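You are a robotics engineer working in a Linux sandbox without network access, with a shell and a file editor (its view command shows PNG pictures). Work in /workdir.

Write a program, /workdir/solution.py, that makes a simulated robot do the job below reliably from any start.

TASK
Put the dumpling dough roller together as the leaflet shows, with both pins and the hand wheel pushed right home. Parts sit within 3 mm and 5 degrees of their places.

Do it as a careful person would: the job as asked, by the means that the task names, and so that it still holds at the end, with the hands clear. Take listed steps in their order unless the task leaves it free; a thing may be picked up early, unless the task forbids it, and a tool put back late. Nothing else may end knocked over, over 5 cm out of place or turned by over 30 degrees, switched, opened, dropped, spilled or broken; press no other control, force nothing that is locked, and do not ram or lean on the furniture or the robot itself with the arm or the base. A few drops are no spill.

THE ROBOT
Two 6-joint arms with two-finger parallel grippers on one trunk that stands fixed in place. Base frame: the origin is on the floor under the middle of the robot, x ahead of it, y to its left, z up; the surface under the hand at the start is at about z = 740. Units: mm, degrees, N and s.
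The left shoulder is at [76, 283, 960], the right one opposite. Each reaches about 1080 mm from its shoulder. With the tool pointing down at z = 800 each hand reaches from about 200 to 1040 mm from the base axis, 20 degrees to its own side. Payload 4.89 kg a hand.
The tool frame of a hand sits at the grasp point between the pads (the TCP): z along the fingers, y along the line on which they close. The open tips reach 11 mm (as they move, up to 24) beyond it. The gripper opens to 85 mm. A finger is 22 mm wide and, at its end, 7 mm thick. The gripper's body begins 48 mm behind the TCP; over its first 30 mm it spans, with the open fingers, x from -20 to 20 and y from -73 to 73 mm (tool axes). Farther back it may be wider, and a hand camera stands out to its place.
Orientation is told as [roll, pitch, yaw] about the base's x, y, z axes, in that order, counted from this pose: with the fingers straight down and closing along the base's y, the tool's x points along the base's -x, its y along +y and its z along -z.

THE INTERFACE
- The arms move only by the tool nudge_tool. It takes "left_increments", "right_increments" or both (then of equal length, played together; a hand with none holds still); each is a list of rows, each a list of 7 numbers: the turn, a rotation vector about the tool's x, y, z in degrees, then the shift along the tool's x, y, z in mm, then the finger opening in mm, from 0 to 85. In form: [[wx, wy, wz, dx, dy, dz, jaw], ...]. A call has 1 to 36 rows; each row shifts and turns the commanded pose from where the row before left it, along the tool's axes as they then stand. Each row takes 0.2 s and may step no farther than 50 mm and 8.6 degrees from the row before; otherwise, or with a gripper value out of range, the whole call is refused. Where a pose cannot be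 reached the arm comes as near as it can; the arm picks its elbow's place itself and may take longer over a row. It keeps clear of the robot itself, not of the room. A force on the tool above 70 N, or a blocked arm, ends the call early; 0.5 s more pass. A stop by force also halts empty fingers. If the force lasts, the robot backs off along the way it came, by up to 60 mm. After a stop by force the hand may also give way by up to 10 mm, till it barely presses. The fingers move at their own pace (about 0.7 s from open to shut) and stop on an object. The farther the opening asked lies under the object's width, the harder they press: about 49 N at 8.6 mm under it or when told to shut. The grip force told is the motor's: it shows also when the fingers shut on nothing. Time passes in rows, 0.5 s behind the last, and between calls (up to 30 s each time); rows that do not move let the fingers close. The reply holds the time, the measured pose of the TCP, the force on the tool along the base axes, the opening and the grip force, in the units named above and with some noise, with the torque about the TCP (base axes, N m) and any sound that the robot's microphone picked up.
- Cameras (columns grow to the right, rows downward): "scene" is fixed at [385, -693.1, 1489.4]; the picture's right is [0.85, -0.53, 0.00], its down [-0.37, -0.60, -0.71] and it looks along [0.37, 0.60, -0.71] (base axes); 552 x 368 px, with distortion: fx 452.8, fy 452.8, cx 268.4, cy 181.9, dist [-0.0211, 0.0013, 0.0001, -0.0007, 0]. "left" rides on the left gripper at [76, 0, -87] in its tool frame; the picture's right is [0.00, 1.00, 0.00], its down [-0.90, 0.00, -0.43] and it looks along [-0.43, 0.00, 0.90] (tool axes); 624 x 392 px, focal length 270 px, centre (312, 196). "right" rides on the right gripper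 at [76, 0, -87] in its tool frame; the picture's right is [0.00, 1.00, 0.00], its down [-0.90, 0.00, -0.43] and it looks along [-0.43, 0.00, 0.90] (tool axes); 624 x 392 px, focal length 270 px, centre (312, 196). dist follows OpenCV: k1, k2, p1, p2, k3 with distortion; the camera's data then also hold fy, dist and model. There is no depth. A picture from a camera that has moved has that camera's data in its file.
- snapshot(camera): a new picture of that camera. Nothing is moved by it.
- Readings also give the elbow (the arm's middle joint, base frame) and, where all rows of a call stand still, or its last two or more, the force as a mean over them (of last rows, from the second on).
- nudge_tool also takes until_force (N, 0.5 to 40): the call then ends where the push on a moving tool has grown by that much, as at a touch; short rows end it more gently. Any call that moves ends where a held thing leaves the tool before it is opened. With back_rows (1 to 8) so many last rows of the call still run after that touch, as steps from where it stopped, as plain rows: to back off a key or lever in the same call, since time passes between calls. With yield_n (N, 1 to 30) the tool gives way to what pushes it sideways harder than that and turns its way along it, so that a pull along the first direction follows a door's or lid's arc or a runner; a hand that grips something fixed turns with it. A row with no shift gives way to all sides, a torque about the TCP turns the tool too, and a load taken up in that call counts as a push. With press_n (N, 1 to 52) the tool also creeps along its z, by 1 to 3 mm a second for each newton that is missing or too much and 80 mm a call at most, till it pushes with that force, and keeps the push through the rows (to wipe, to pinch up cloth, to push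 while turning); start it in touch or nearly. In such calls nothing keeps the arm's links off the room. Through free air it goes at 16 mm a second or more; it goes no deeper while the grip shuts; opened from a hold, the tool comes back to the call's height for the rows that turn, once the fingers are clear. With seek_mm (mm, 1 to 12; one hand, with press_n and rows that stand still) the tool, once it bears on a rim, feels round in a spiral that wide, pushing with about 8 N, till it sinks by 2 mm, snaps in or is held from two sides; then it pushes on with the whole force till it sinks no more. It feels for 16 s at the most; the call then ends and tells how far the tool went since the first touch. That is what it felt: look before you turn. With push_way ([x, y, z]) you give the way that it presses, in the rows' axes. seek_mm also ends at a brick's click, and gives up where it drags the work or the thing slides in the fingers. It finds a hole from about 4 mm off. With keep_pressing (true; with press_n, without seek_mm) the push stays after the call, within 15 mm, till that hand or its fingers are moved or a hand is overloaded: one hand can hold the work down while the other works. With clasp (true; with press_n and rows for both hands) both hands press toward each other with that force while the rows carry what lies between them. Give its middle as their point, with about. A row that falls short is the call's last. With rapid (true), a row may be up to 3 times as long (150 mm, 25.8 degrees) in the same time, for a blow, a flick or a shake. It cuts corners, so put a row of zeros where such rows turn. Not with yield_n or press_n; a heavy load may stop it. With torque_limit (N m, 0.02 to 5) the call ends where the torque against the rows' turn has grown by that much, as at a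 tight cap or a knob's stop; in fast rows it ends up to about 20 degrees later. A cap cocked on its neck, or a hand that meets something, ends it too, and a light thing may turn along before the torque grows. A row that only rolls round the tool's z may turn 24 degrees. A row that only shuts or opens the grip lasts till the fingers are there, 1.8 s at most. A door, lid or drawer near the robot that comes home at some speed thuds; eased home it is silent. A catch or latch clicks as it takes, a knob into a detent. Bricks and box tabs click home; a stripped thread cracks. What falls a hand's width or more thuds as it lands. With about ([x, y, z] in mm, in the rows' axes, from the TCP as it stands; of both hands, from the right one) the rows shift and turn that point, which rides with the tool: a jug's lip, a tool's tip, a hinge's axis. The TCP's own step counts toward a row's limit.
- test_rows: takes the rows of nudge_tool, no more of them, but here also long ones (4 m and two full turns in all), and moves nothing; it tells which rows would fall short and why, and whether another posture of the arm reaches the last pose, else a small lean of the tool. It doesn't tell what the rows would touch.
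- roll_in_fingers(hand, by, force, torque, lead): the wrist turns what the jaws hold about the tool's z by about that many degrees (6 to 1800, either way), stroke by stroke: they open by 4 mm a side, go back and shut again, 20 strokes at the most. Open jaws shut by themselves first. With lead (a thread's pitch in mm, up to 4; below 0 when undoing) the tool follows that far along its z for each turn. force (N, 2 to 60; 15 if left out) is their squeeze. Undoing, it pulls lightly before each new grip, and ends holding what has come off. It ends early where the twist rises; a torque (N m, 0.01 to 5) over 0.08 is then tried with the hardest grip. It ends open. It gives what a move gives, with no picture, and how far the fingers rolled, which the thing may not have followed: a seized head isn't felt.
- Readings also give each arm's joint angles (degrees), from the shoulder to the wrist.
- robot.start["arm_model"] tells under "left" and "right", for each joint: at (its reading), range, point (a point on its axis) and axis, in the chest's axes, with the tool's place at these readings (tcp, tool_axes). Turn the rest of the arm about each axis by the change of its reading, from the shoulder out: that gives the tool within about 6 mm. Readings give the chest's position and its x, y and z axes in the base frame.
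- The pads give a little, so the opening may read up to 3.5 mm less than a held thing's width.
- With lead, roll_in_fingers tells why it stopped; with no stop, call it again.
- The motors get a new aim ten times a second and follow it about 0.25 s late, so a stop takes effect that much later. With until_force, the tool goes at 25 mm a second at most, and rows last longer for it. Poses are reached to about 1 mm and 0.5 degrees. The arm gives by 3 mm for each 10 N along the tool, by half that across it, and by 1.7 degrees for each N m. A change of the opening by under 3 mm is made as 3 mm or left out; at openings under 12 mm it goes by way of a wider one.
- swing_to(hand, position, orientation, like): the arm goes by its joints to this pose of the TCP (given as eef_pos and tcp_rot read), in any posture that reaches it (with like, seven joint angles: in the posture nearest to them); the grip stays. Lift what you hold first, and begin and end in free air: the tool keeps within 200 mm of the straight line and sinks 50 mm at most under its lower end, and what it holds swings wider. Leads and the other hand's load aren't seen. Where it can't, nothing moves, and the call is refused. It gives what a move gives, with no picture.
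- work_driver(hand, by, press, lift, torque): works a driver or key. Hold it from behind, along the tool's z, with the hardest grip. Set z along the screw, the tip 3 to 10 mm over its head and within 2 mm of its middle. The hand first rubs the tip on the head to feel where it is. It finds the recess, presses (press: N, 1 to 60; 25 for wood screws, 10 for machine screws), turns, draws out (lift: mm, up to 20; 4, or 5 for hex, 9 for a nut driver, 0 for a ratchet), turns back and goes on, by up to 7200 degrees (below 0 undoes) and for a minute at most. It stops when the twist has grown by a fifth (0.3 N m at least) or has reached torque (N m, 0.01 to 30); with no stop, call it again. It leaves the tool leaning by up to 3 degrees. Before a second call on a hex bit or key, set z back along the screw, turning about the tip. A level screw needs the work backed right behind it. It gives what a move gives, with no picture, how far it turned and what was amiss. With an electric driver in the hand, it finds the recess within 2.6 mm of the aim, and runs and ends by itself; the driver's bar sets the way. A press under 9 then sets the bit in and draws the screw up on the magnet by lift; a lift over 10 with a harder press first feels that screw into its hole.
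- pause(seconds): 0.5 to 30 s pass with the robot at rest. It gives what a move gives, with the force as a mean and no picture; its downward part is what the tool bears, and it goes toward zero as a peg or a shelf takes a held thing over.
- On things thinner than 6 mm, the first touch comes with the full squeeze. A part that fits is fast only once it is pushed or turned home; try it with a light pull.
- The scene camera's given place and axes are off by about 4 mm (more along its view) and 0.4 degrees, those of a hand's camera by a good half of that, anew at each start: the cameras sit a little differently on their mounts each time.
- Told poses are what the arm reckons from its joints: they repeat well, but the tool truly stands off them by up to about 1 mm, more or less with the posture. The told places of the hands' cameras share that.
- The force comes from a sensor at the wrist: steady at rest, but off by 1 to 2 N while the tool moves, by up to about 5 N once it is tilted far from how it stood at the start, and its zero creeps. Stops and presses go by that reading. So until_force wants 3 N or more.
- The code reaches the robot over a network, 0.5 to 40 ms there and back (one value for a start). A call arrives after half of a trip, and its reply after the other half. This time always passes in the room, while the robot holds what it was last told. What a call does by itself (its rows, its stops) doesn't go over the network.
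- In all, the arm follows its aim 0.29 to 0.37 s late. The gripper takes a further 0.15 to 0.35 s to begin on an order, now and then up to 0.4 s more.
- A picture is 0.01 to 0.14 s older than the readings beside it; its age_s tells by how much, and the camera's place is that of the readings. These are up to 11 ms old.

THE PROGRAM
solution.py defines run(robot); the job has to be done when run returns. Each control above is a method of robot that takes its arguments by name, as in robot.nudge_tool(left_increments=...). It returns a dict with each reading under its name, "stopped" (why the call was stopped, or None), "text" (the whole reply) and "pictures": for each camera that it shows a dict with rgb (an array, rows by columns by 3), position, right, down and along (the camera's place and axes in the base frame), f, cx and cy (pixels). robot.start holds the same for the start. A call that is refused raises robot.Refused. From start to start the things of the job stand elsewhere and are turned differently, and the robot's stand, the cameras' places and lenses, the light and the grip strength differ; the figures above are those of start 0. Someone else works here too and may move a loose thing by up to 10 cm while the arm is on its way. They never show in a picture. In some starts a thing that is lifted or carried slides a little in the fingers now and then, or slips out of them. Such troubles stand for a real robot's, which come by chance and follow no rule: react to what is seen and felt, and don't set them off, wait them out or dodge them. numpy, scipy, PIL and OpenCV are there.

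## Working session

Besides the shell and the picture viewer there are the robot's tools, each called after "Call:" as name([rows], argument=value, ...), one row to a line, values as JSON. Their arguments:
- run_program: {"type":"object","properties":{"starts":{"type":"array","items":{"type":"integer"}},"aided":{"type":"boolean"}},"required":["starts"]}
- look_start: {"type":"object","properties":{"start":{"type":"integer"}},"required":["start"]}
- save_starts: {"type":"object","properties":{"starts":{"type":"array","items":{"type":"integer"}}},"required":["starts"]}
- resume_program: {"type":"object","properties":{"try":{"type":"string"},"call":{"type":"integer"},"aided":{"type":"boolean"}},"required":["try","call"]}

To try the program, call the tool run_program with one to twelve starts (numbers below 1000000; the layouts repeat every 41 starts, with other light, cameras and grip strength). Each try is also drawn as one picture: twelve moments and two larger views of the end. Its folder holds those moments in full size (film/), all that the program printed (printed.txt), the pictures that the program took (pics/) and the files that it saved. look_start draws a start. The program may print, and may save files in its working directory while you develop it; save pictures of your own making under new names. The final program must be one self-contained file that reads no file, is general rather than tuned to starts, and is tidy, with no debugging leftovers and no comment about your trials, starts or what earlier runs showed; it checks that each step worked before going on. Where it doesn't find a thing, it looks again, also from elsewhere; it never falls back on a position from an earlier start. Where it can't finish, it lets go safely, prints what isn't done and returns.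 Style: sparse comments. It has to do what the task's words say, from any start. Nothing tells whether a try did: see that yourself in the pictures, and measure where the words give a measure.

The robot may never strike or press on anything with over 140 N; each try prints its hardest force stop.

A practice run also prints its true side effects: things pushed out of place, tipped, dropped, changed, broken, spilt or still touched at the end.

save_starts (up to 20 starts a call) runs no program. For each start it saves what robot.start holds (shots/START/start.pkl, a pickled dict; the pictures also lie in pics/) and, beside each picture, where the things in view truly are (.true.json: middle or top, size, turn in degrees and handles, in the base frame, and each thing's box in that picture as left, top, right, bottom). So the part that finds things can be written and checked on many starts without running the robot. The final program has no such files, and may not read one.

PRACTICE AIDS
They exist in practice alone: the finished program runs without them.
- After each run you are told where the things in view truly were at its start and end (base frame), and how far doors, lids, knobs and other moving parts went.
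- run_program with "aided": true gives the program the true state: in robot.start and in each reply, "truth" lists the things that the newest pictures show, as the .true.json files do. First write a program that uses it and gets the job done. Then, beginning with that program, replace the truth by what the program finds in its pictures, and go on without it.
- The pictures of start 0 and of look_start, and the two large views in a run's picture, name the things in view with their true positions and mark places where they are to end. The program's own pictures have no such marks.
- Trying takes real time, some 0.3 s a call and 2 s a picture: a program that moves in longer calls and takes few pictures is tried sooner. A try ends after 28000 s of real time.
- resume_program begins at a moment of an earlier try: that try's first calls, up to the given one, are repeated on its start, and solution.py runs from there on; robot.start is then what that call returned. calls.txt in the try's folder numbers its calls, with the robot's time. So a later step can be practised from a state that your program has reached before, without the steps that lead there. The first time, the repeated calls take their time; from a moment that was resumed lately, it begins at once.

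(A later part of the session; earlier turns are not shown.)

```bash
cd /workdir && wc -l src/*.py && cat /tmp/flat.py
```

```text
   183 src/a_geom.py
   117 src/b_models.py
    91 src/c_kin.py
    85 src/d_arm.py
   436 src/e_see.py
   421 src/f_plan.py
   212 src/g_bench.py
   363 src/h_job.py
  1908 total
exec(open('/workdir/dev/dry.py').read())
st=states('021_start0')[-1]; g=[t for t in st['things'] if t['kind']=='green'][0]['T']
def TWEAK(J):
    [t for t in J.things if t.kind=='green'][0].T=g
    [t for t in J.things if t.kind=='yellow'][0].T=shift(470,-60,742)@turn(Z,70)@turn(X,90)
dry(0,11)
```

```bash
cd /workdir && cat src/h_job.py
```

```text
# ---------------------------------------------------------------- the job

EDGE_ON = ("green", "yellow", "wheel")
PECKS = [(0, 0), (0, 0)] + [(r * np.cos(a), r * np.sin(a)) for r, n in ((0.7, 6), (1.3, 8)) for a in np.arange(n) * 4.4]


class Job(Bench):
    def pick(self, move, part):
        """Takes the part from where it lies, or from the other hand."""
        arm, before, giver = move.arm, part.T, self.other(move.arm)
        self.travel(arm, part.T @ move.pull @ move.G @ shift(z=-BACK_OFF))
        arm.go(jaw=move.opening)
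        score = self.sight(part, [self.look(arm)], (2,) * 6 if giver.load else ON_TABLE)
        note("  pick", score, part.score, inv(before) @ part.T)  #DEV
        if score < (0.35 if giver.load else 0.62 * part.score):
            part.T = before
            raise Trouble(f"the {part.kind} part is not where it was")
        if not giver.load and np.any(np.greater(apart(before, part.T), (4, 6))):
            return
        grip = part.T @ move.pull @ move.G
        above = grip @ shift(z=8 - BACK_OFF)
        self.failed.append((arm, grip))
        arm.go(above)
        if not arm.go(grip, until_force=7) and apart(arm.pose, grip)[0] > 2.5:
            note("  pick stopped", inv(grip) @ arm.pose, arm.force)  #DEV
            arm.go(above)
            raise Trouble("the fingers met something")
        arm.go(jaw=move.width - 12, rest=2, free=False)
        arm.grip = move
        if not self.holds(arm):
            note("  closed", arm.width, move.width, inv(grip) @ arm.pose, arm.force)  #DEV
            arm.go(jaw=move.opening, rest=2)
            arm.go(above)
            raise Trouble("the grip missed")
        arm.load, arm.hold, arm.rest = part, inv(move.G), grip if giver.load else moved(grip, 30 * Z)
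        if giver.load:
            self.let_go(giver, giver.grip.opening - giver.grip.width, shift(z=-2 * BACK_OFF))
        elif not arm.go(moved(arm.aim, 30 * Z), step=8):
            raise Trouble("the part could not be lifted")
        note("  lifted", arm.width - move.width, arm.force)  #DEV

    def holds(self, arm):
        return max(arm.grip.width - 4.5, 1.5) < arm.width < arm.grip.width + 2.5

    def in_hand(self, arm, pictures, match):
        """Fits the held part as the pads allow it to sit. One view must show clearly that it has slid before that is believed."""
        part, G, fits = arm.load, arm.grip.G, []
        if part.kind == "tray" or part.kind in EDGE_ON and arm.grip.width > 13:
            start, loose = arm.pose @ arm.hold, np.array((2, 0.4, 3, 1.5, 3, 1.5))
        else:
            start, loose = arm.pose @ twist(untwist(arm.hold @ G) * (1, 0, 1, 0, 1, 0)) @ inv(G), np.array((2, 0.1, 3, 0.12, 4, 0.15))
        for firmness, doubt in (((1, 1, 0.05, 1, 0.04, 1), 0), ((1, 1, 1, 1, 0.04, 1), 0.025), (1, 0.06))[2 * (len(pictures) > 1):]:
            part.T = start
            fits.append((match(part, pictures, loose * firmness, arm.pose) - doubt, self.seen_frame, part.T))
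        note("  in hand", *[x for s, _, T in fits for x in (s, untwist(inv(arm.pose) @ T @ inv(start) @ arm.pose)[::2])])  #DEV
        _, self.seen_frame, part.T = max(fits, key=lambda option: option[0])
        arm.hold = inv(arm.pose) @ part.T

    def let_go(self, arm, spare, back):
        arm.load.T, arm.load = arm.pose @ arm.hold, None
        arm.go(jaw=arm.grip.width + spare, rest=3, free=False)
        arm.go(arm.aim @ back, step=12)

    def pass_on(self, move):
        """Sets the held part down to grip it anew, or gives it to the other hand."""
        arm, part = move.arm, move.arm.load
        self.travel(arm, moved(move.target, 30 * Z * (not move.then)) @ inv(arm.hold))
        self.in_hand(arm, [self.look(arm)], self.sight)
        if move.then:
            return self.pick(move.then, part)
        down = move.target @ inv(arm.hold)
        arm.go(moved(down, 20 * Z))
        arm.go(moved(down, -8 * Z), until_force=4, step=5, free=False)
        note("  laid", inv(move.target) @ arm.pose @ arm.hold, arm.force)  #DEV
        if (arm.pose - down)[2, 3] > 6:
            arm.go(moved(down, 30 * Z))
            raise Trouble("something lies where the part was to be set down")
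        self.let_go(arm, 10, shift(z=-BACK_OFF))
        self.sight(part, [self.look(arm)], (3, 3, 1, 3, 3, 4))
        note("  lies", inv(move.target) @ part.T)  #DEV

    def follow_shaft(self, seat):
        """Looks closely at the square end of the roller, and turns and shifts the wheel's seat with it."""
        roller, pictures, fits = next(t for t in self.things if t.kind == "square"), [], []
        axis = self.frame.T @ shift(z=seat.T[2, 3])
        for side in (axis[:3, 0], Z):
            arm = self.watch(roller, apply(axis, SHAPES["shaft"].marks), side, (140, 170, 210, 260), [p.T[:3, 2] for p in pictures])
            pictures.append(self.look(arm))
        end = Thing("shaft", axis)
        roller.shape, roller.T = SHAPES["plain"], axis @ shift(-3)
        for roll in range(0, 90, 9):
            end.T = axis @ turn(X, roll)
            score = self.measure(end, pictures, (1.5, 0.4, 0.4, 3, 0.1, 0.1), axis)
            fits.append((score, inv(self.seen_frame) @ end.T))
        score, seen = max(fits, key=lambda option: option[0])
        place = shift(seen[0, 3], 0, seat.T[2, 3]) @ turn(X, (heading(seen[1:3, 1]) + 45) % 90 - 45)
        roller.shape, roller.T, seat.T = SHAPES["square"], self.frame.T @ place, place @ shift(WHEEL_ON_SHAFT)
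        note("  shaft", score, place, *[f"{s:.2f}@{heading(T[1:3, 1]):.0f}" for s, T in fits])  #DEV

    def insert(self, move, seat):
        arm, eye, part = move.arm, self.other(move.arm), move.arm.load
        inside, planned, watchers = inv(self.frame.T) @ move.target, inv(move.G), [arm]
        across, goal = np.eye(3)[seat.way == 0], move.short or (-1.2 if seat.kind == "wheel" else -6)
        self.seen_frame, eye_due = self.frame.T, 0 if seat.kind in EDGE_ON else 2

        def way():
            return self.seen_frame[:3, :3] @ seat.way

        def tool(short, aside=(0, 0)):
            return self.seen_frame @ moved(inside, np.dot(aside, across) - short * seat.way) @ inv(arm.hold)

        def left():
            return (tool(0) @ arm.hold - arm.pose @ arm.hold)[:3, 3] @ way()

        def slide(short, **options):
            arm.go(moved(arm.aim, (left() - short) * way()), free=False, **options)

        self.travel(arm, tool(seat.travel))
        if eye_due and not self.sees_frame(arm):
            eye_due = 0
        for attempt, aside in enumerate(PECKS):
            if attempt == eye_due:
                marks = apply(move.target, part.shape.marks)
                marks = np.vstack([marks[marks @ way() >= np.median(marks @ way())] - seat.travel * way(), marks[::4]])
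                watchers += [eye] * self.post(eye, part, marks, arm.pose[:3, 1], [tool(move.short)])
            for _ in range(3):
                self.in_hand(arm, [self.look(a) for a in watchers], self.measure)
                if np.any(np.greater(apart(arm.hold, planned), (5, 7))):
                    note("  SLID", arm.hold @ inv(planned))  #DEV
                    return
                if seat.kind == "tray":
                    # the hand has little room between the posts, so it keeps its planned lean
                    arm.hold = pose(arm.hold[:3, 3], planned[:3, :3])
                if np.all(np.less(apart(arm.pose, tool(seat.travel)), (4, 2))):
                    break
                arm.go(tool(seat.travel), rest=2)
            if seat.kind == "tray":
                arm.go(tool(seat.travel - 4), rest=2)
                arm.go(tool(14), until_force=5, step=10, free=False)
            arm.go(tool(min(left(), seat.travel) - 4, aside), rest=2, until_force=8)
            arm.aim = arm.pose
            arm.go(tool(goal, aside), until_force=5, step=10, free=False)
            note("  in", left(), move.short, self.seen_frame[:3, :3].T @ arm.force, inv(self.seen_frame @ inside) @ arm.pose @ arm.hold)  #DEV
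            if move.short + 2 < left() and seat.kind not in EDGE_ON and attempt % 2 == 0 and self.holds(arm):
                arm.feel(way(), 2.5)
                note("  felt", left(), self.seen_frame[:3, :3].T @ arm.force, inv(self.seen_frame @ inside) @ arm.pose @ arm.hold)  #DEV
            if move.short + 2 < left() < seat.depth - (6 if seat.kind == "wheel" else 2) and seat.kind != "tray":
                slide(goal, until_force=12, yield_n=3, step=5)
                note("  on", left(), self.seen_frame[:3, :3].T @ arm.force, inv(self.seen_frame @ inside) @ arm.pose @ arm.hold)  #DEV
            if not self.holds(arm):
                raise Trouble("the part left the fingers")
            if left() < move.short + 2:
                break
            slide(seat.travel, step=10)
            if seat.kind == "wheel" and attempt == 6:
                raise Trouble("the hand wheel does not go on")
        else:
            raise Trouble(f"the {seat.name} does not go in")
        if left() < move.short - 1.5 and move.short:
            slide(move.short, step=5)
        if seat.kind == "pin" and not move.short:
            slide(-10, until_force=15, step=2)
        self.let_go(arm, 5, move.back)
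        seat.entered = part
        self.make_fast(seat, watchers)

    def inspect(self, seat, watchers):
        """How far the part that has entered the seat is short of its place, and how well the pictures bear that out."""
        part, fits, tried = seat.entered, [], []
        inside = seat.fitting(inv(self.frame.T) @ part.T)
        marks, shown = apply(self.frame.T @ inside, part.shape.marks), (inside - inv(self.frame.T) @ part.T)[:3, 3] @ seat.way
        spread = np.r_[0.5 + 3 * np.abs(seat.way), 10 if seat.kind == "wheel" else 1, 1, 1]
        for _ in range(2):
            if tried or not any(self.sees_frame(a) and unseen(marks, apply(a.pose, CAMERA[:3, 3]), self.besides(part)) < 0.8 for a in watchers):
                watchers = [self.watch(part, marks, self.frame.T[:3, int(seat.way[0] != 0)], avoid=tried)]
            pictures = [self.look(a) for a in watchers]
            tried = [p.T[:3, 2] for p in pictures]
            for short in np.linspace(0, shown, int(max(shown, 0) / 7) + 1 + int(shown > 3)):
                part.T = self.frame.T @ moved(inside, -short * seat.way)
                score = self.measure(part, pictures, spread, pose(part.T[:3, 3], self.frame.T[:3, :3]))
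                fits.append((score, self.seen_frame, inv(self.seen_frame) @ part.T))
            part.score, self.seen_frame, seen = max(fits, key=lambda found: found[0])
            part.T = self.frame.T @ seen
            note("  seated", [round(f[0], 2) for f in fits], np.r_[(seen - inside)[:3, 3], untwist(seen @ inv(inside))[3:]])  #DEV
            if part.score > 0.38:
                break
        return (inside - seen)[:3, 3] @ seat.way

    def make_fast(self, seat, watchers=()):
        """Checks a part that has been let go in its seat, and pushes it home where it is short."""
        part = seat.entered
        for force in (10, 18, 26, None):
            short = self.inspect(seat, watchers)
            if part.score < 0.3:
                self.things.remove(part)
                raise Trouble(f"the {seat.name} is not to be seen in its place")
            if short < {"wheel": 0.5 if force == 10 else 1.2, "pin": 1.2}.get(seat.kind, 2.4):
                part.built, seat.part = True, part
                return
            if not force or seat.kind == "tray":
                break
            watchers = self.push(seat, short, force)
        if seat.way[2]:
            seat.entered = None
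        raise Trouble(f"the {seat.name} stays short of its place")

    def push(self, seat, short, force):
        part, way = seat.entered, self.seen_frame[:3, :3] @ seat.way
        home = self.seen_frame @ seat.fitting(inv(self.frame.T) @ part.T)
        for arm, opening, T in itertools.islice(pushes(self.arms, part, home, way, short, self.things), 5):
            start, eye = moved(T, -(short + 7) * way), self.other(arm)
            note("  push", arm.hand, inv(home) @ T, force)  #DEV
            self.park(eye)
            if not self.reach(arm, start @ shift(z=-BACK_OFF)):
                continue
            arm.go(jaw=opening)
            arm.go(start, until_force=6)
            # the wheel takes its roller along, so it is pushed hardly farther than its place
            arm.go(moved(T, (force / 8 + 4 * (seat.kind != "wheel")) * way), until_force=force, step=2, rest=2, free=False)
            note("  pushed", (arm.pose - T)[:3, 3] @ way, bool(arm.stopped), self.seen_frame[:3, :3].T @ arm.force)  #DEV
            part.T = moved(part.T, (short + min((arm.pose - T)[:3, 3] @ way, 0)) * way)
            arm.go(start, start @ shift(z=-BACK_OFF), step=10)
            marks, side = apply(part.T, part.shape.marks), np.cross(way, Z if abs(way[2]) < 0.7 else self.frame.T[:3, 1])
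            return [eye] * self.post(eye, part, marks, side) + [arm]
        if seat.way[2]:
            seat.entered = None
        raise Trouble(f"the {seat.name} cannot be pushed home")

    def advance(self, seat):
        """Takes the next step toward filling the seat: a pick, a change of grip, or the putting in."""
        keep(self, seat.name)  #DEV
        if seat.entered in self.things:
            return self.make_fast(seat)
        held, options = [arm.load for arm in self.arms if arm.load], []
        for part in held or [t for t in self.things if t.kind == seat.kind and not t.built]:
            if not held:
                upright(part)
            options.append((*plan(self.arms, part, seat, self.frame.T @ seat.T, self.frame.T[:3, :3] @ seat.way,
                                  self.things, self.top, self.failed), part))
        cost, move, part = min(options, key=lambda option: option[0], default=(0, None, None))
        if not move:
            raise Trouble(f"no grip serves for the {seat.name}" if part else f"the {seat.name} is not to be seen")
        note(" " * bool(held) + seat.name, cost, plan.chain, move.arm.hand, "short", move.short, *[] if held else ["at", part.T[:3, 3], "G", move.G])  #DEV
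        self.park(self.other(move.arm))
        if not held:
            self.pick(move, part)
        elif move.short is None:
            self.pass_on(move)
        else:
            self.insert(move, seat)

    def recover(self):
        for arm in self.arms:
            if arm.load and not self.holds(arm):
                self.things.remove(arm.load)
                arm.load = None
                arm.go(jaw=arm.grip.width + 8, rest=2)
        for arm in sorted(self.arms, key=lambda arm: arm.load is not None):
            self.park(arm)
        self.survey()

    def fill(self, seat):
        self.failed, troubles, handled = [], 0, 0
        for step in range(40):
            try:
                if handled < troubles or step == 0:
                    if handled < troubles:
                        self.recover()
                    if seat.kind == "wheel" and seat.entered not in self.things:
                        self.follow_shaft(seat)
                    handled = troubles
                self.advance(seat)
            except Trouble as trouble:
                note("TROUBLE", trouble)  #DEV
                troubles += 1
                if troubles > 6:
                    raise
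            if seat.part:
                return
        raise Trouble(f"the {seat.name} does not stay in its place")

    def drag_frame(self, arm, tools):
        """Takes the frame by two posts, raises that side a little and draws it along like a barrow, in short legs."""
        G, (mm, degrees) = inv(self.frame.T) @ tools[0], apart(tools[0], tools[-1])
        self.park(self.other(arm))
        self.travel(arm, tools[0] @ shift(z=-BACK_OFF))
        arm.go(jaw=85)
        for leg in np.array_split(tools[1:], int(max(mm / 80, degrees / 35)) + 1):
            score = self.sight(self.frame, [self.look(arm)], (6, 6, 1, 0.15, 0.15, 3))
            self.move_frame(self.frame.T)
            note("  frame", score, inv(arm.pose @ shift(z=BACK_OFF)) @ self.frame.T @ G)  #DEV
            if score < 0.5:
                break
            arm.go(self.frame.T @ G @ shift(z=-BACK_OFF))
            if arm.go(self.frame.T @ G, until_force=7):
                arm.go(jaw=POSTS_WIDTH - 15, rest=3, free=False)
                if abs(arm.width - POSTS_WIDTH) < 3:
                    arm.go(moved(arm.aim, 9 * Z), step=3, rest=2, free=False)
                    arm.go(*[moved(T, 9 * Z) for T in leg], step=8, rest=2, free=False)
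                    note("  dragged", inv(leg[-1]) @ arm.pose, arm.force, arm.stopped)  #DEV
                    arm.aim = arm.pose
                    arm.go(moved(arm.aim, (tools[0] - arm.aim)[2, 3] * Z), step=2, rest=2, yield_n=5, free=False)
                    self.move_frame(arm.pose @ inv(G))
                arm.go(jaw=85, rest=3, free=False)
            arm.go(arm.aim @ shift(z=-BACK_OFF), step=10)
        self.park(arm)
        self.survey()

    def make_room(self):
        """Moves the frame where it stands too far off, or too close to the leaflet, to be built up."""
        for _ in range(3):
            now = awkwardness(self.arms, self.frame.T, self.things, self.top)
            note("awkward", now)  #DEV
            if now.max(initial=0) < 7:
                return
            options = [(awkwardness(self.arms, goal, self.things, self.top).sum() + k, goal, arm, tools)
                       for k, (goal, arm, tools) in enumerate(itertools.islice(drags(self.arms, self.frame, self.things), 4))]
            note("  options", *[x for o in options for x in (o[0], untwist(o[1])[[0, 1, 5]])])  #DEV
            cost, _, arm, tools = min(options, key=lambda option: option[0], default=(np.inf,) * 4)
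            if cost > now.sum() - 5:
                return
            self.drag_frame(arm, tools)

    def assemble(self):
        self.survey()
        self.make_room()
        for seat in self.seats:
            if not seat.part:
                self.fill(seat)

    def finish(self):
        """Sets down whatever is held and takes both hands away."""
        for arm in self.arms:
            if arm.load:
                self.set_aside(arm)
            self.park(arm)

    def set_aside(self, arm):
        part = arm.load
        level = pose(rot=(arm.pose @ arm.hold)[:3, :3])
        for place in spare_places(part.kind, self.besides(part), self.top)[::12]:
            down = shift(*place[:2, 3]) @ resting(part.kind, level) @ inv(arm.hold)
            way = self.way_to(arm, moved(down, 40 * Z))
            if way:
                self.travel(arm, way[-1], way)
                break
        arm.go(moved(arm.aim, (TABLE - 5 - apply(arm.pose @ arm.hold, part.shape.corners)[:, 2].min()) * Z), until_force=4, step=10, free=False)
        self.let_go(arm, 10, shift(z=-BACK_OFF))


def run(robot):
    job = Job(robot)
    for steps in (job.assemble, job.finish):
        try:
            steps()
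        except (Trouble, robot.Refused) as trouble:
            note("GAVE UP", trouble)  #DEV
            print(f"Stopped: {trouble}.")
    undone = [seat.name for seat in job.seats if not seat.part]
    print(f"Not in place: {', '.join(undone)}." if undone else "The dough roller is assembled.")
    keep(job, "end")  #DEV
```

```bash
cd /workdir && cat src/f_plan.py
```

```text
# ---------------------------------------------------------------- seats and grips

POST_TOP, POSTS_WIDTH, WHEEL_ON_SHAFT, HOVER = 146.7, 75.8, 85.0, 8.0
FURNITURE = ("leaflet", "left board", "right board")


class Seat:
    """Where a part ends in the frame's axes, the way it goes in, how deep, and how far short it may be let go."""

    def __init__(self, name, kind, at, way=-Z, depth=None, shorts=(0,)):
        self.name, self.kind, self.T, self.way, self.shorts = name, kind, pose(at), way, shorts
        self.depth = depth or POST_TOP - at[2] - SHAPES[kind].low[2]
        self.travel, self.part, self.entered = self.depth + HOVER, None, None

    def fitting(self, T):
        """The pose in the seat that is nearest to T."""
        if self.kind in SYMMETRIES:
            return min((self.T @ S for S in SYMMETRIES[self.kind]), key=lambda home: apart(home, T)[1])
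        axis = Y if self.kind == "pin" else X
        return pose(self.T[:3, 3], (swing(T[:3, :3] @ axis, axis) @ T)[:3, :3])


def seats():
    def pair(name, kind, y, z, *args, **options):
        return [Seat(f"{name} on the {side} side", kind, (x, y, z), *args, **options) for side, x in (("gear", -56.2), ("wheel", 56.2))]

    slides = (0, 4, 8, 12, 16, 20, 25)
    return [Seat("flour tray", "tray", (0, 0, 20)), *pair("low block", "low", 0, 63.7, shorts=slides),
            Seat("square-ended roller", "square", (0, 0, 71.2)), *pair("tall block", "tall", 0, 93.7, shorts=slides[:3]),
            Seat("plain roller", "plain", (0, 0, 115.2)), *pair("drilled block", "drilled", 0, 130.7, shorts=slides[:4]),
            *pair("pin", "pin", -9.4, 134.8, Y, 83, (0, 6, 12, 20, 28, 36)), Seat("green plate", "green", (0, 30.1, 109), shorts=slides[:3]),
            Seat("yellow plate", "yellow", (0, -30.1, 109), shorts=slides[:3]), Seat("hand wheel", "wheel", (WHEEL_ON_SHAFT, 0, 71.2), -X, 25.5, (0, 4, 8, 11, 13))]


def ways_round(kind):
    """The turns of a part that leave it right in its seat, each with a cost."""
    if kind in ("plain", "pin"):
        return [(turn(X if kind == "plain" else Y, a), 0) for a in range(-60, 61, 20)]
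    if kind in ("square", "wheel"):
        return [(turn(X, a), 2.0 * (kind == "wheel" and a != 0)) for a in (0, 90, 180, 270)]
    return [(S, 0) for S in SYMMETRIES[kind]]


def upright(thing):
    """Renames the roll of a round part so that its z points up as far as its symmetry allows."""
    if thing.kind in ("plain", "square", "pin"):
        rolls = [thing.T @ turn(Y if thing.kind == "pin" else X, a) for a in range(0, 360, 90 if thing.kind == "square" else 2)]
        thing.T = max(rolls, key=lambda T: T[2, 2])


def pulls(part):
    """Small turns, in its own axes, that the closing fingers can give a part: a leaning wheel is raised on its rim."""
    up = part.T[2, :3]
    slope = np.degrees(np.arcsin(min(1, abs(up[0]))))
    if part.kind != "wheel" or not 5 < slope < 80:
        return [np.eye(4)]
    foot = (7.4 if up[0] < 0 else -4.5) * X - 59.5 * unit(up * (0, 1, 1))
    hinge = unit(np.cross(X, up)) * np.sign(-up[0])
    return [pose(foot) @ turn(hinge, a) @ pose(-foot) for a in (0, 8, 12, 17) if a < slope + 2]


def lean(axis, degrees, v):
    return turn(axis, degrees)[:3, :3] @ v


@functools.cache
def grips(kind):
    """Tool poses in the part's axes, with the part's width there and a cost."""
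    found, half = [], SHAPES[kind].high

    def add(tips, closing, approach, width, cost):
        for y in (closing, -closing):
            found.append((pose(tips - tip_reach(width) * approach, np.c_[np.cross(y, approach), y, approach]), width, cost))

    if kind in BLOCKS:
        for k, degrees in itertools.product(range(3), range(0, 360, 15)):
            closing, approach = np.eye(3)[k], lean(np.eye(3)[k], degrees, np.eye(3)[k - 1])
            surface = (half / np.maximum(np.abs(approach), 1e-6)).min()
            for depth, cost in ((17, 0.0), (12, 0.15), (9, 0.6)) if k == 0 else ((surface + 4, 0.3), (surface - 2, 0.8)):
                add((depth - surface) * approach, closing, approach, 2 * half[k], cost)
    elif kind in ("square", "plain"):
        for roll, tilt, x, depth in itertools.product(range(-75, 76, 15), (0, -15, 15, -30, 30), (0, -12, 12, -22, 24), (11, 6)):
            approach = lean(X, roll, lean(Y, tilt, -Z))
            add(depth * approach + (x - 3) * X, lean(X, roll, Y), approach, 42, (x / 14) ** 2 + (depth < 8))
    elif kind == "pin":
        spots = (-43, 9, 23.4, 0), (-43, 6, 23.4, 0.2), (-43, 3, 23.4, 1), (-34, 6, 23.4, 1.5), (-14, 4, 8, 4)
        for roll, tilt, (y, depth, width, cost) in itertools.product(range(-40, 41, 20), range(-60, 61, 15), spots):
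            approach = lean(Y, roll, lean(X, tilt, -Z))
            add(depth * approach + y * Y, lean(Y, roll, X), approach, width, cost)
    elif kind == "tray":
        for x, tilt, flip in itertools.product((0, -11, 11, -20, 20), (0, -10, 10), (1, -1)):
            add(np.array([x, 0, -3.0 * flip]), Y, lean(Y, tilt, -Z * flip), 57, abs(x) / 20)
        for roll in (30, 60, 120, 150, 210, 240, 300, 330):
            add(np.zeros(3), Y, lean(Y, roll, -Z), 57, 3)
    elif kind == "wheel":
        for roll in range(0, 360, 15):
            approach = lean(X, roll, -Z)
            for radius, cost in ((36, 0), (43, 0.4)):
                add(1.5 * X - radius * approach, X, approach, 12, cost + 6 * (abs(roll - 180) < 40))
        for roll, tilt in itertools.product(range(0, 180, 30), (0, -25, 25, -50, 50)):
            approach = lean(X, roll, lean(Y, tilt, -X))
            add(np.array([39, 0, -43]) + 13 * approach, lean(X, roll, Y), approach, 17, 2.5)
        for roll in range(0, 180, 30):
            add(-5.7 * X, lean(X, roll, Y), X, 30, 2.5)
    else:
        for x, tilt in itertools.product((0, -18, 18, -30, 30), range(-75, 76, 15)):
            add(np.array([x, 0, 59 - 22 * np.cos(np.radians(tilt))]), Y, lean(Y, tilt, -Z), 4, abs(x) / 40 + abs(tilt) / 100)
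        for edge, tilt in itertools.product(((50, 0, 30), (-50, 0, 30), (50, 0, -40), (-50, 0, -40), (0, 0, -59)), (0, -30, 30)):
            inward = -np.sign(edge[0]) * X if edge[0] else Z
            add(edge + 20 * inward, Y, lean(Y, tilt, inward), 4, 1)
        # a plate that lies flat is pinched by a strip, with one finger in the window
        low, high = WINDOWS[kind]
        for (a, b), x, face in itertools.product(((-59, low), (high, 59)), (0, -22, 22), (1, -1)):
            add(np.array([x, 2.2 * face, (a + b) / 2]), Z, face * Y, b - a, 1 + abs(x) / 20 + 2 * (b > 0))
    return [np.array(column) for column in zip(*found)]


# ---------------------------------------------------------------- room to move

def nearest(shape, T, thing, limit):
    """The distance between a shape at T and a thing, or `limit` if it is at least that."""
    if np.linalg.norm(apply(T, shape.middle) - thing.middle) > shape.radius + thing.shape.radius + limit:
        return limit
    across = inv(T) @ thing.T
    for a, b, M in ((shape, thing.shape, across), (thing.shape, shape, inv(across))):
        pts = apply(M, b.skin)
        pts = pts[((pts > a.low - limit) & (pts < a.high + limit)).all(1)]
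        if len(pts):
            limit = min(limit, a.distance(pts).min())
    return limit


def has_room(shape, T, things, margin):
    return (apply(T, shape.corners)[:, 2].min() > TABLE + margin
            and all(nearest(shape, T, t, need) >= need for t in things for need in [margin + 3 * (t.kind == "leaflet")]))


def arm_has_room(arm, T, things, margin=12):
    if not np.isfinite(arm.chain.strain(T)) or T[1, 3] * arm.side < -340:
        return False
    centres, radii = arm.chain.balls(arm.chain.joints(T))
    guarded = radii + ARM_GUARD * (np.arange(len(radii)) < 8)
    return (centres[:, 2] - radii).min() > TABLE + margin and all(
        (t.shape.distance(apply(inv(t.T), centres)) - (guarded if t.kind == "hand" else radii)).min() > margin
        for t in things if t.shape.radius > 60)


def line_is_free(arm, a, b, opening, things, margin, every=14):
    steps = np.linspace(0, 1, int(apart(a, b)[0] / every) + 2)
    return (all(has_room(hand_shape(opening), between(a, b, t), things, margin) for t in steps)
            and all(arm_has_room(arm, T, things) for T in (a, b)))


def route(arm, goal, things, load=None):
    """Poses that lead up, across and down to the goal, or None. `load` is a shape and its pose in the hand."""
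    bodies = [(hand_shape(opening), np.eye(4)) for opening in {round(arm.width), round(arm.jaw)}] + ([load] if load else [])

    def free(poses, easy_ends):
        for T in poses:
            away = min(np.linalg.norm(T[:3, 3] - end[:3, 3]) for end in easy_ends)
            margin = min(20, away / 6 - 2)
            if away > 8 and not (arm_has_room(arm, T, things) and all(has_room(s, T @ at, things, margin) for s, at in bodies)):
                return False
        return True

    def exits(T):
        rise = max(0, TABLE + 190 - min(apply(T @ at, s.corners)[:, 2].min() for s, at in bodies))
        inward = unit((arm.chain.base - T[:3, 3]) * (1, 1, 0))
        for up, back in ((1, 0), (1, 40), (1, 90), (1, 160), (0.5, 0), (0.5, 60), (0.5, 160), (1.5, 100), (0, 0)):
            for lead in (0, 40) if back else (0,):
                corner = moved(T, min(lead, rise) * Z)
                top = moved(T, up * rise * Z + back * inward)
                way = [between(a, b, t) for a, b in ((T, corner), (corner, top)) for t in np.linspace(0, 1, int(apart(a, b)[0] / 25) + 2)[1:]]
                if arm.chain.strain(top) < arm.chain.strain(T) + 1.2 and free(way, [T]):
                    yield [corner, top] if lead else [top]
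                    break

    ends = arm.aim, goal
    if apart(*ends)[0] < 70 and apart(*ends)[1] < 30 and free([between(*ends, t) for t in (0.25, 0.5, 0.75)], ends):
        return [goal]
    outs, ins = (list(itertools.islice(exits(T), 3)) for T in ends)
    hubs = [[]] + [[shift(x, y * arm.side, z) @ DOWN] for z in (1020, 1120) for x, y in ((640, 200), (560, 50), (560, 400))]
    for hub, out, into in itertools.product(hubs, outs, ins):
        stops = [out[-1], *hub, into[-1]]
        across = [T for a, b in zip(stops, stops[1:]) for T in arm.sweep(a, b)]
        if free(across, ends):
            return out + out[-1:] + across + into[::-1] + [goal]
    return None


def unseen(marks, eye, things):
    """The share of the marks that the things hide from an eye."""
    screens = [t for t in things if np.linalg.norm(t.middle - marks[0]) < t.shape.radius + 300]
    return np.any([t.shape.hides(apply(inv(t.T), eye), apply(inv(t.T), marks)) for t in screens], axis=0).mean()


def lookouts(arm, marks, side, things, rivals, spans):
    """Tool poses, best first, from which the camera sees the marks from about `side`, well clear of `rivals`."""
    poses, costs = [], []
    for azimuth, height, span in itertools.product(range(0, 360, 15), (15, 30, 45, 60, 75), spans):
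        view = pose(marks.mean(0)) @ turn(Z, azimuth) @ turn(Y, height) @ shift(-span) @ turn(Y, 90)
        hidden = unseen(marks, view[:3, 3], things + rivals[:2])
        for roll in range(0, 360, 45) if hidden < 0.75 else ():
            poses.append(view @ turn(Z, roll) @ inv(CAMERA))
            costs.append(span / 130 - 3 * abs(view[:3, 2] @ side) + angle(poses[-1][:3, 2], -Z) / 80 + 5 * hidden)
    costs = np.array(costs) + arm.chain.strain(np.reshape(poses, (-1, 4, 4)))
    hand = hand_shape(arm.width)
    for k in np.argsort(costs)[:np.isfinite(costs).sum()]:
        if arm_has_room(arm, poses[k], things + rivals, 30) and has_room(hand, poses[k], things, 25) and has_room(hand, poses[k], rivals, 45):
            yield poses[k]


# ---------------------------------------------------------------- choosing arms and grips

BACK_OFF = 45.0


def check_pick(arm, part, T, width, things):
    """The cost and the finger opening for taking (or setting down) a part with the tool at T, or None."""
    in_window = part.kind in WINDOWS and width > 20
    if not arm_has_room(arm, moved(T, 30 * Z), things):
        return None
    if not in_window and not line_is_free(arm, T, T @ shift(z=-30), width + 8, [part], 0.5):
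        return None
    if in_window:
        tries = [(min(10, np.ptp(WINDOWS[part.kind]) - 7), -1.5, 0)]
    else:
        tries = (16, 2.5, 0), (10, 1.5, 0.7), (6, 0.7, 2.5)
    for spare, margin, cost in tries:
        if line_is_free(arm, T, T @ shift(z=-BACK_OFF), min(85, width + spare), things, margin):
            return cost, min(85, width + spare)
    return None


def check_seat(arm, seat, home, way, G, width, things):
    """The cost, how far short of home the part is let go, and the pose to withdraw to; or None."""
    hover = moved(home, -seat.travel * way)
    if not has_room(SHAPES[seat.kind], hover, [t for t in things if not t.built and t.kind != "frame"], 2):
        return None
    for short in seat.shorts:
        part = Thing(seat.kind, moved(home, -short * way))
        T = part.T @ G
        if has_room(hand_shape(width + 5), T, things, 1.2):
            for back in (T @ shift(z=-BACK_OFF), moved(T, 60 * Z)):
                if (line_is_free(arm, T, back, width + 5, things, 1.0) and line_is_free(arm, T, back, width + 5, [part], 0.3)
                        and line_is_free(arm, T, hover @ G, width, things, 1.2)):
                    return short / 8, short, inv(T) @ back
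            if not line_is_free(arm, hover @ G, hover @ G, width, things, 1.2):
                break
    return None


def spare_places(kind, things, top):
    """Poses in which a part can be laid on free table between the arms."""
    rests = [turn(Y, 11), turn(Y, 114)] if kind == "wheel" else [turn(X, -6)] if kind == "pin" else RESTS.get(kind, [UPRIGHT])
    spots = np.array([(x, y, TABLE + 5) for x in range(420, 900, 25) for y in range(-400, 401, 25)], float)
    room = np.min([t.shape.distance(apply(inv(t.T), spots)) for t in things], axis=0)
    room = np.minimum(room, [cv2.pointPolygonTest(top.astype(np.float32), (x, y), True) for x, y, _ in spots]) - SHAPES[kind].radius
    worth = np.where(room > 12, np.minimum(room, 70) - np.hypot(spots[:, 0] - 600, spots[:, 1]) / 6, -np.inf)
    places = []
    while len(places) < 3 and np.isfinite(worth.max()):
        places.append(spots[worth.argmax()])
        worth[np.linalg.norm(spots - places[-1], axis=1) < 130] = -np.inf
    return [shift(*p[:2]) @ turn(Z, yaw) @ resting(kind, rest) for p in places for yaw in range(0, 360, 30) for rest in rests]


def meeting_places(things):
    """Poses in the air, over the emptiest table between the arms, at which a plate can pass from hand to hand."""
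    spots = np.array([(x, y, TABLE + 130) for x in (520, 580, 640, 700) for y in range(-240, 241, 40)], float)
    room = np.min([t.shape.distance(apply(inv(t.T), spots)) for t in things if t.shape.high[2] > 50], axis=0)
    worth = np.minimum(room, 170) - np.hypot(spots[:, 0] - 620, spots[:, 1]) / 4
    return [pose(spots[worth.argmax()] + up * Z) @ turn(Z, yaw) @ turn(X, tilt) @ turn(Y, roll)
            for up in (0, 70) for yaw in (-30, 0, 30) for tilt in (-45, 45) for roll in (0, 90, -90, 180)]


class Move:
    """One carry with this arm and grip: to a seat, or (with `short` None) to the table or to the grip that comes `then`."""

    def __init__(self, arm, G, width, opening, pull=np.eye(4), target=None, short=None, back=None):
        self.arm, self.G, self.width, self.opening, self.pull = arm, G, width, opening, pull
        self.target, self.short, self.back, self.then = target, short, back, None


def plan(arms, part, seat, home, way, things, top, failed=()):
    """The cheapest chain of carries that takes the part to its seat: its cost and its first move."""
    G, widths, grip_costs = grips(part.kind)
    things, holder, in_air = [t for t in things if t is not part], [arm for arm in arms if arm.load is part], part.kind in WINDOWS
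    if holder:
        G, widths, grip_costs = np.r_[G, [inv(holder[0].hold)]], np.r_[widths, holder[0].grip.width], np.r_[grip_costs, 0]
    turns, ends = pulls(part), ways_round(part.kind)
    places = meeting_places(things) if in_air else spare_places(part.kind, things, top)
    states = np.array([part.T @ S for S in turns] + [home @ S for S, _ in ends] + places)
    starts, goals, relays = slice(len(turns)), slice(len(turns), len(turns) + len(ends)), slice(len(turns) + len(ends), None)
    tools = states[:, None] @ G
    tilt = np.degrees(np.arccos(np.clip(-tools[..., 2, 2], -1, 1)))
    lowest = np.stack([(tools[:, g, 2, :3] @ hand_shape(w + 6).corners.T).min(1) for g, w in enumerate(widths)], 1) + tools[..., 2, 3]
    base = np.where((lowest > TABLE + 0.7 - 2.2 * in_air) & (tilt < 100), (tilt / 45) ** 2 + grip_costs / 2, np.inf)
    base[starts] += np.arange(len(turns))[:, None]
    base[goals] += np.array([c for _, c in ends])[:, None] + 20 * (in_air & (widths > 20))
    away = tools @ shift(z=-BACK_OFF)
    away[goals] = tools[goals] - pose(seat.travel * way) + np.eye(4)
    costs = np.array([base + np.maximum(arm.chain.strain(tools), arm.chain.strain(away)) for arm in arms])
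    if in_air:
        tips = G[:, :3, 3] + 20 * G[:, :3, 2]
        crowded = (np.linalg.norm(tips[:, None] - tips, axis=2) < 62) | (G[:, :3, 2] @ G[:, :3, 2].T > 0.1)
        for a, arm in enumerate(arms):
            costs[a, relays][tools[relays, :, 1, 2] * arm.side > -0.3] = np.inf
    for arm, T in failed:
        costs[arms.index(arm), starts] += 3 * (np.abs(tools[starts] - T)[..., :3, :] / (0.3, 0.3, 0.3, 8) < 1).all((2, 3))
    checked = {}
    if holder:
        cell = arms.index(holder[0]), 0, len(G) - 1
        costs[:, starts], costs[1 - cell[0], :, -1] = np.inf, np.inf
        costs[cell], checked[cell] = 0, (0, None)
        costs[cell[0], goals, -1] += [apart(holder[0].pose, T)[1] / 90 * (apart(holder[0].pose, T)[0] < 200) for T in tools[goals, -1]]

    def regrip(ahead):
        """From the cost ahead of each arm, place and grip, the cost of arriving there with each arm and grip."""
        if not in_air:
            return np.broadcast_to(ahead.min((0, 2))[:, None], ahead.shape) + 5
        usable = np.isfinite(ahead).any((0, 1))
        return (ahead[::-1, :, None][..., usable] + np.where(crowded[:, usable], np.inf, 0)).min(3, initial=np.inf) + 8

    while len(checked) < 2500:
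        onward, values = [costs[:, goals].min(1)], []
        while len(values) < 2 and places and (costs[:, starts].min(1) + np.array(onward)).min() > 5 * len(onward):
            values.append(costs[:, relays] + regrip(costs[:, relays] + onward[-1][:, None]))
            onward.append(values[-1].min(1))
        totals = costs[:, starts].min(1) + np.array(onward)
        hops, a, g = np.unravel_index(totals.argmin(), totals.shape)
        if not np.isfinite(totals.min()):
            break
        chain = [(a, costs[a, starts, g].argmin(), g)]
        for level in range(hops - 1, -1, -1):
            s = relays.start + values[level][a, :, g].argmin()
            chain.append((a, s, g))
            ahead = costs[:, s] + onward[level]
            if in_air:
                ahead[a], ahead[:, crowded[g]] = np.inf, np.inf
            a, g = np.unravel_index(ahead.argmin(), ahead.shape)
            chain.append((a, s, g))
        chain.append((a, goals.start + costs[a, goals, g].argmin(), g))
        fresh = [cell for cell in chain[-1:] + chain[:-1] if cell not in checked]
        if not fresh:
            (a, s, g), end = chain[:2]
            plan.chain = " ".join(f"{arms[a].hand[0]}{tilt[s, g]:.0f}" for a, s, g in chain)  #DEV
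            move = Move(arms[a], G[g], widths[g], checked[a, s, g][1], turns[s], states[end[1]], *(() if hops else checked[end][1:]))
            if hops and in_air:
                a, s, g = chain[2]
                move.then = Move(arms[a], G[g], widths[g], checked[a, s, g][1])
            return totals.min(), move
        a, s, g = cell = fresh[0]
        if s < starts.stop:
            checked[cell] = check_pick(arms[a], part, tools[s, g], widths[g] + 2 * apart(tools[s, g], tools[0, g])[0], things)
        elif s < goals.stop:
            checked[cell] = check_seat(arms[a], seat, states[s], way, G[g], widths[g], things)
        else:
            checked[cell] = check_pick(arms[a], Thing(part.kind, states[s]), tools[s, g], widths[g], things)
        costs[cell] += checked[cell][0] if checked[cell] else np.inf
    return np.inf, None


def pushes(arms, part, home, way, short, things):
    """Ways to push a part home with the finger tips, best first: the arm, its opening, and its pose with the part home."""
    opening, reach = {"wheel": (16, 10.5), "pin": (0, 54.5)}.get(part.kind, (0, part.shape.high[2]))
    hand, things, tries = hand_shape(opening), [t for t in things if t is not part], []
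    for roll, tilt, flip in itertools.product(range(0, 360, 15), (0, 15, 30, 45, 60, 70, 78, 90, 102, 115), (1, -1)):
        closing = lean(way, roll, unit(np.cross(way, X + 0.3 * Y + 0.1 * Z)) if abs(way[2]) > 0.7 else np.cross(way, Z))
        approach = lean(closing, tilt, way)
        x = flip * np.cross(closing, approach)
        tip = home[:3, 3] - reach * way - 11 * np.sign(np.round(x @ way, 3)) * x + 4 * (tilt > 85) * approach
        tries.append(pose(tip - tip_reach(opening) * approach, np.c_[x, flip * closing, approach]))
    tries = np.array(tries)
    costs = np.array([arm.chain.strain(tries) for arm in arms]) + 3 * (1 + tries[:, 2, 2]) + 6 * np.maximum(-tries[:, :3, 2] @ way + 0.1, 0)
    seated = Thing(part.kind, home)
    for a, k in zip(*np.unravel_index(np.argsort(costs, None)[:np.isfinite(costs).sum()], costs.shape)):
        overlap = nearest(hand, tries[k], seated, 0.0)
        T = moved(tries[k], 1.1 * min(overlap + 0.8, 0) * way)
        start = moved(T, -(short + 7) * way)
        if (overlap > (-9 if part.kind == "pin" else -1) and line_is_free(arms[a], start, moved(T, 3 * way), opening, things, 1.0)
                and line_is_free(arms[a], start, start @ shift(z=-BACK_OFF), opening, things + [part], 2.0)):
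            yield arms[a], opening, T


def awkwardness(arms, F, things, top):
    """What it would cost to fit each part but the blocks with the frame standing at F."""
    things, costs = [Thing("frame", F)] + [t for t in things if t.kind not in BLOCKS + ("frame",)], []
    for seat in seats():
        for part in [t for t in things if t.kind == seat.kind][:1]:
            costs.append(min(40, plan(arms, part, seat, F @ seat.T, F[:3, :3] @ seat.way, things, top)[0]))
            things.remove(part)
    return np.array(costs)


def drags(arms, frame, things):
    """Better places for the frame, likeliest first, each with an arm and the tool poses that drag it there."""
    things, places = [t for t in things if t is not frame], []
    for dx, dy, yaw in itertools.product(range(-180, 21, 20), range(-120, 121, 20), range(-105, 106, 15)):
        T = moved(frame.T, (dx, dy, 0)) @ turn(Z, yaw)
        cost = np.hypot(dx, dy) / 80 + abs(yaw) / 60 + max(0, T[0, 3] - 740) / 25 + abs(T[1, 3]) / 120 + 6 * max(0, T[0, 0] - 0.2)
        places.append((cost, T))
    holds = [shift(x, 0, 124) @ turn(Y, tilt) @ turn(Z, flip) @ DOWN @ shift(z=-tip_reach(POSTS_WIDTH))
             for x in (-56.2, 56.2) for tilt in (0, -15, 15, -30, 30) for flip in (0, 180)]
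    gaps, offered = [nearest(frame.shape, frame.T, t, 60) - 2 for t in things], []
    for _, goal in sorted(places, key=lambda place: place[0])[:400]:
        if any(np.all(np.less(apart(goal, T), (45, 25))) for T in offered):
            continue
        way = np.array([between(frame.T, goal, t) for t in np.linspace(0, 1, 9)])
        if not all(nearest(frame.shape, T, t, need) >= need for T, wish in zip(way[::-1], [50] + [20] * 7)
                   for t, now in zip(things, gaps) for need in [min(now, 20 if t.kind in FURNITURE else wish)]):
            continue
        options = [(arm.chain.strain(way @ G).max() + angle(G[:3, 2], -Z) / 30 - ((way[0] @ G - way[0]) * (goal - way[0]))[:2, 3].sum() / 6000,
                    arm, way @ G) for arm in arms for G in holds]
        for cost, arm, tools in sorted(options, key=lambda option: option[0]):
            if np.isfinite(cost) and check_pick(arm, frame, tools[0], POSTS_WIDTH, things) and all(
                    line_is_free(arm, T, T @ shift(z=-BACK_OFF), 85, things, 12, 45) for T in tools[1:]):
                offered.append(goal)
                yield goal, arm, tools
                break
```

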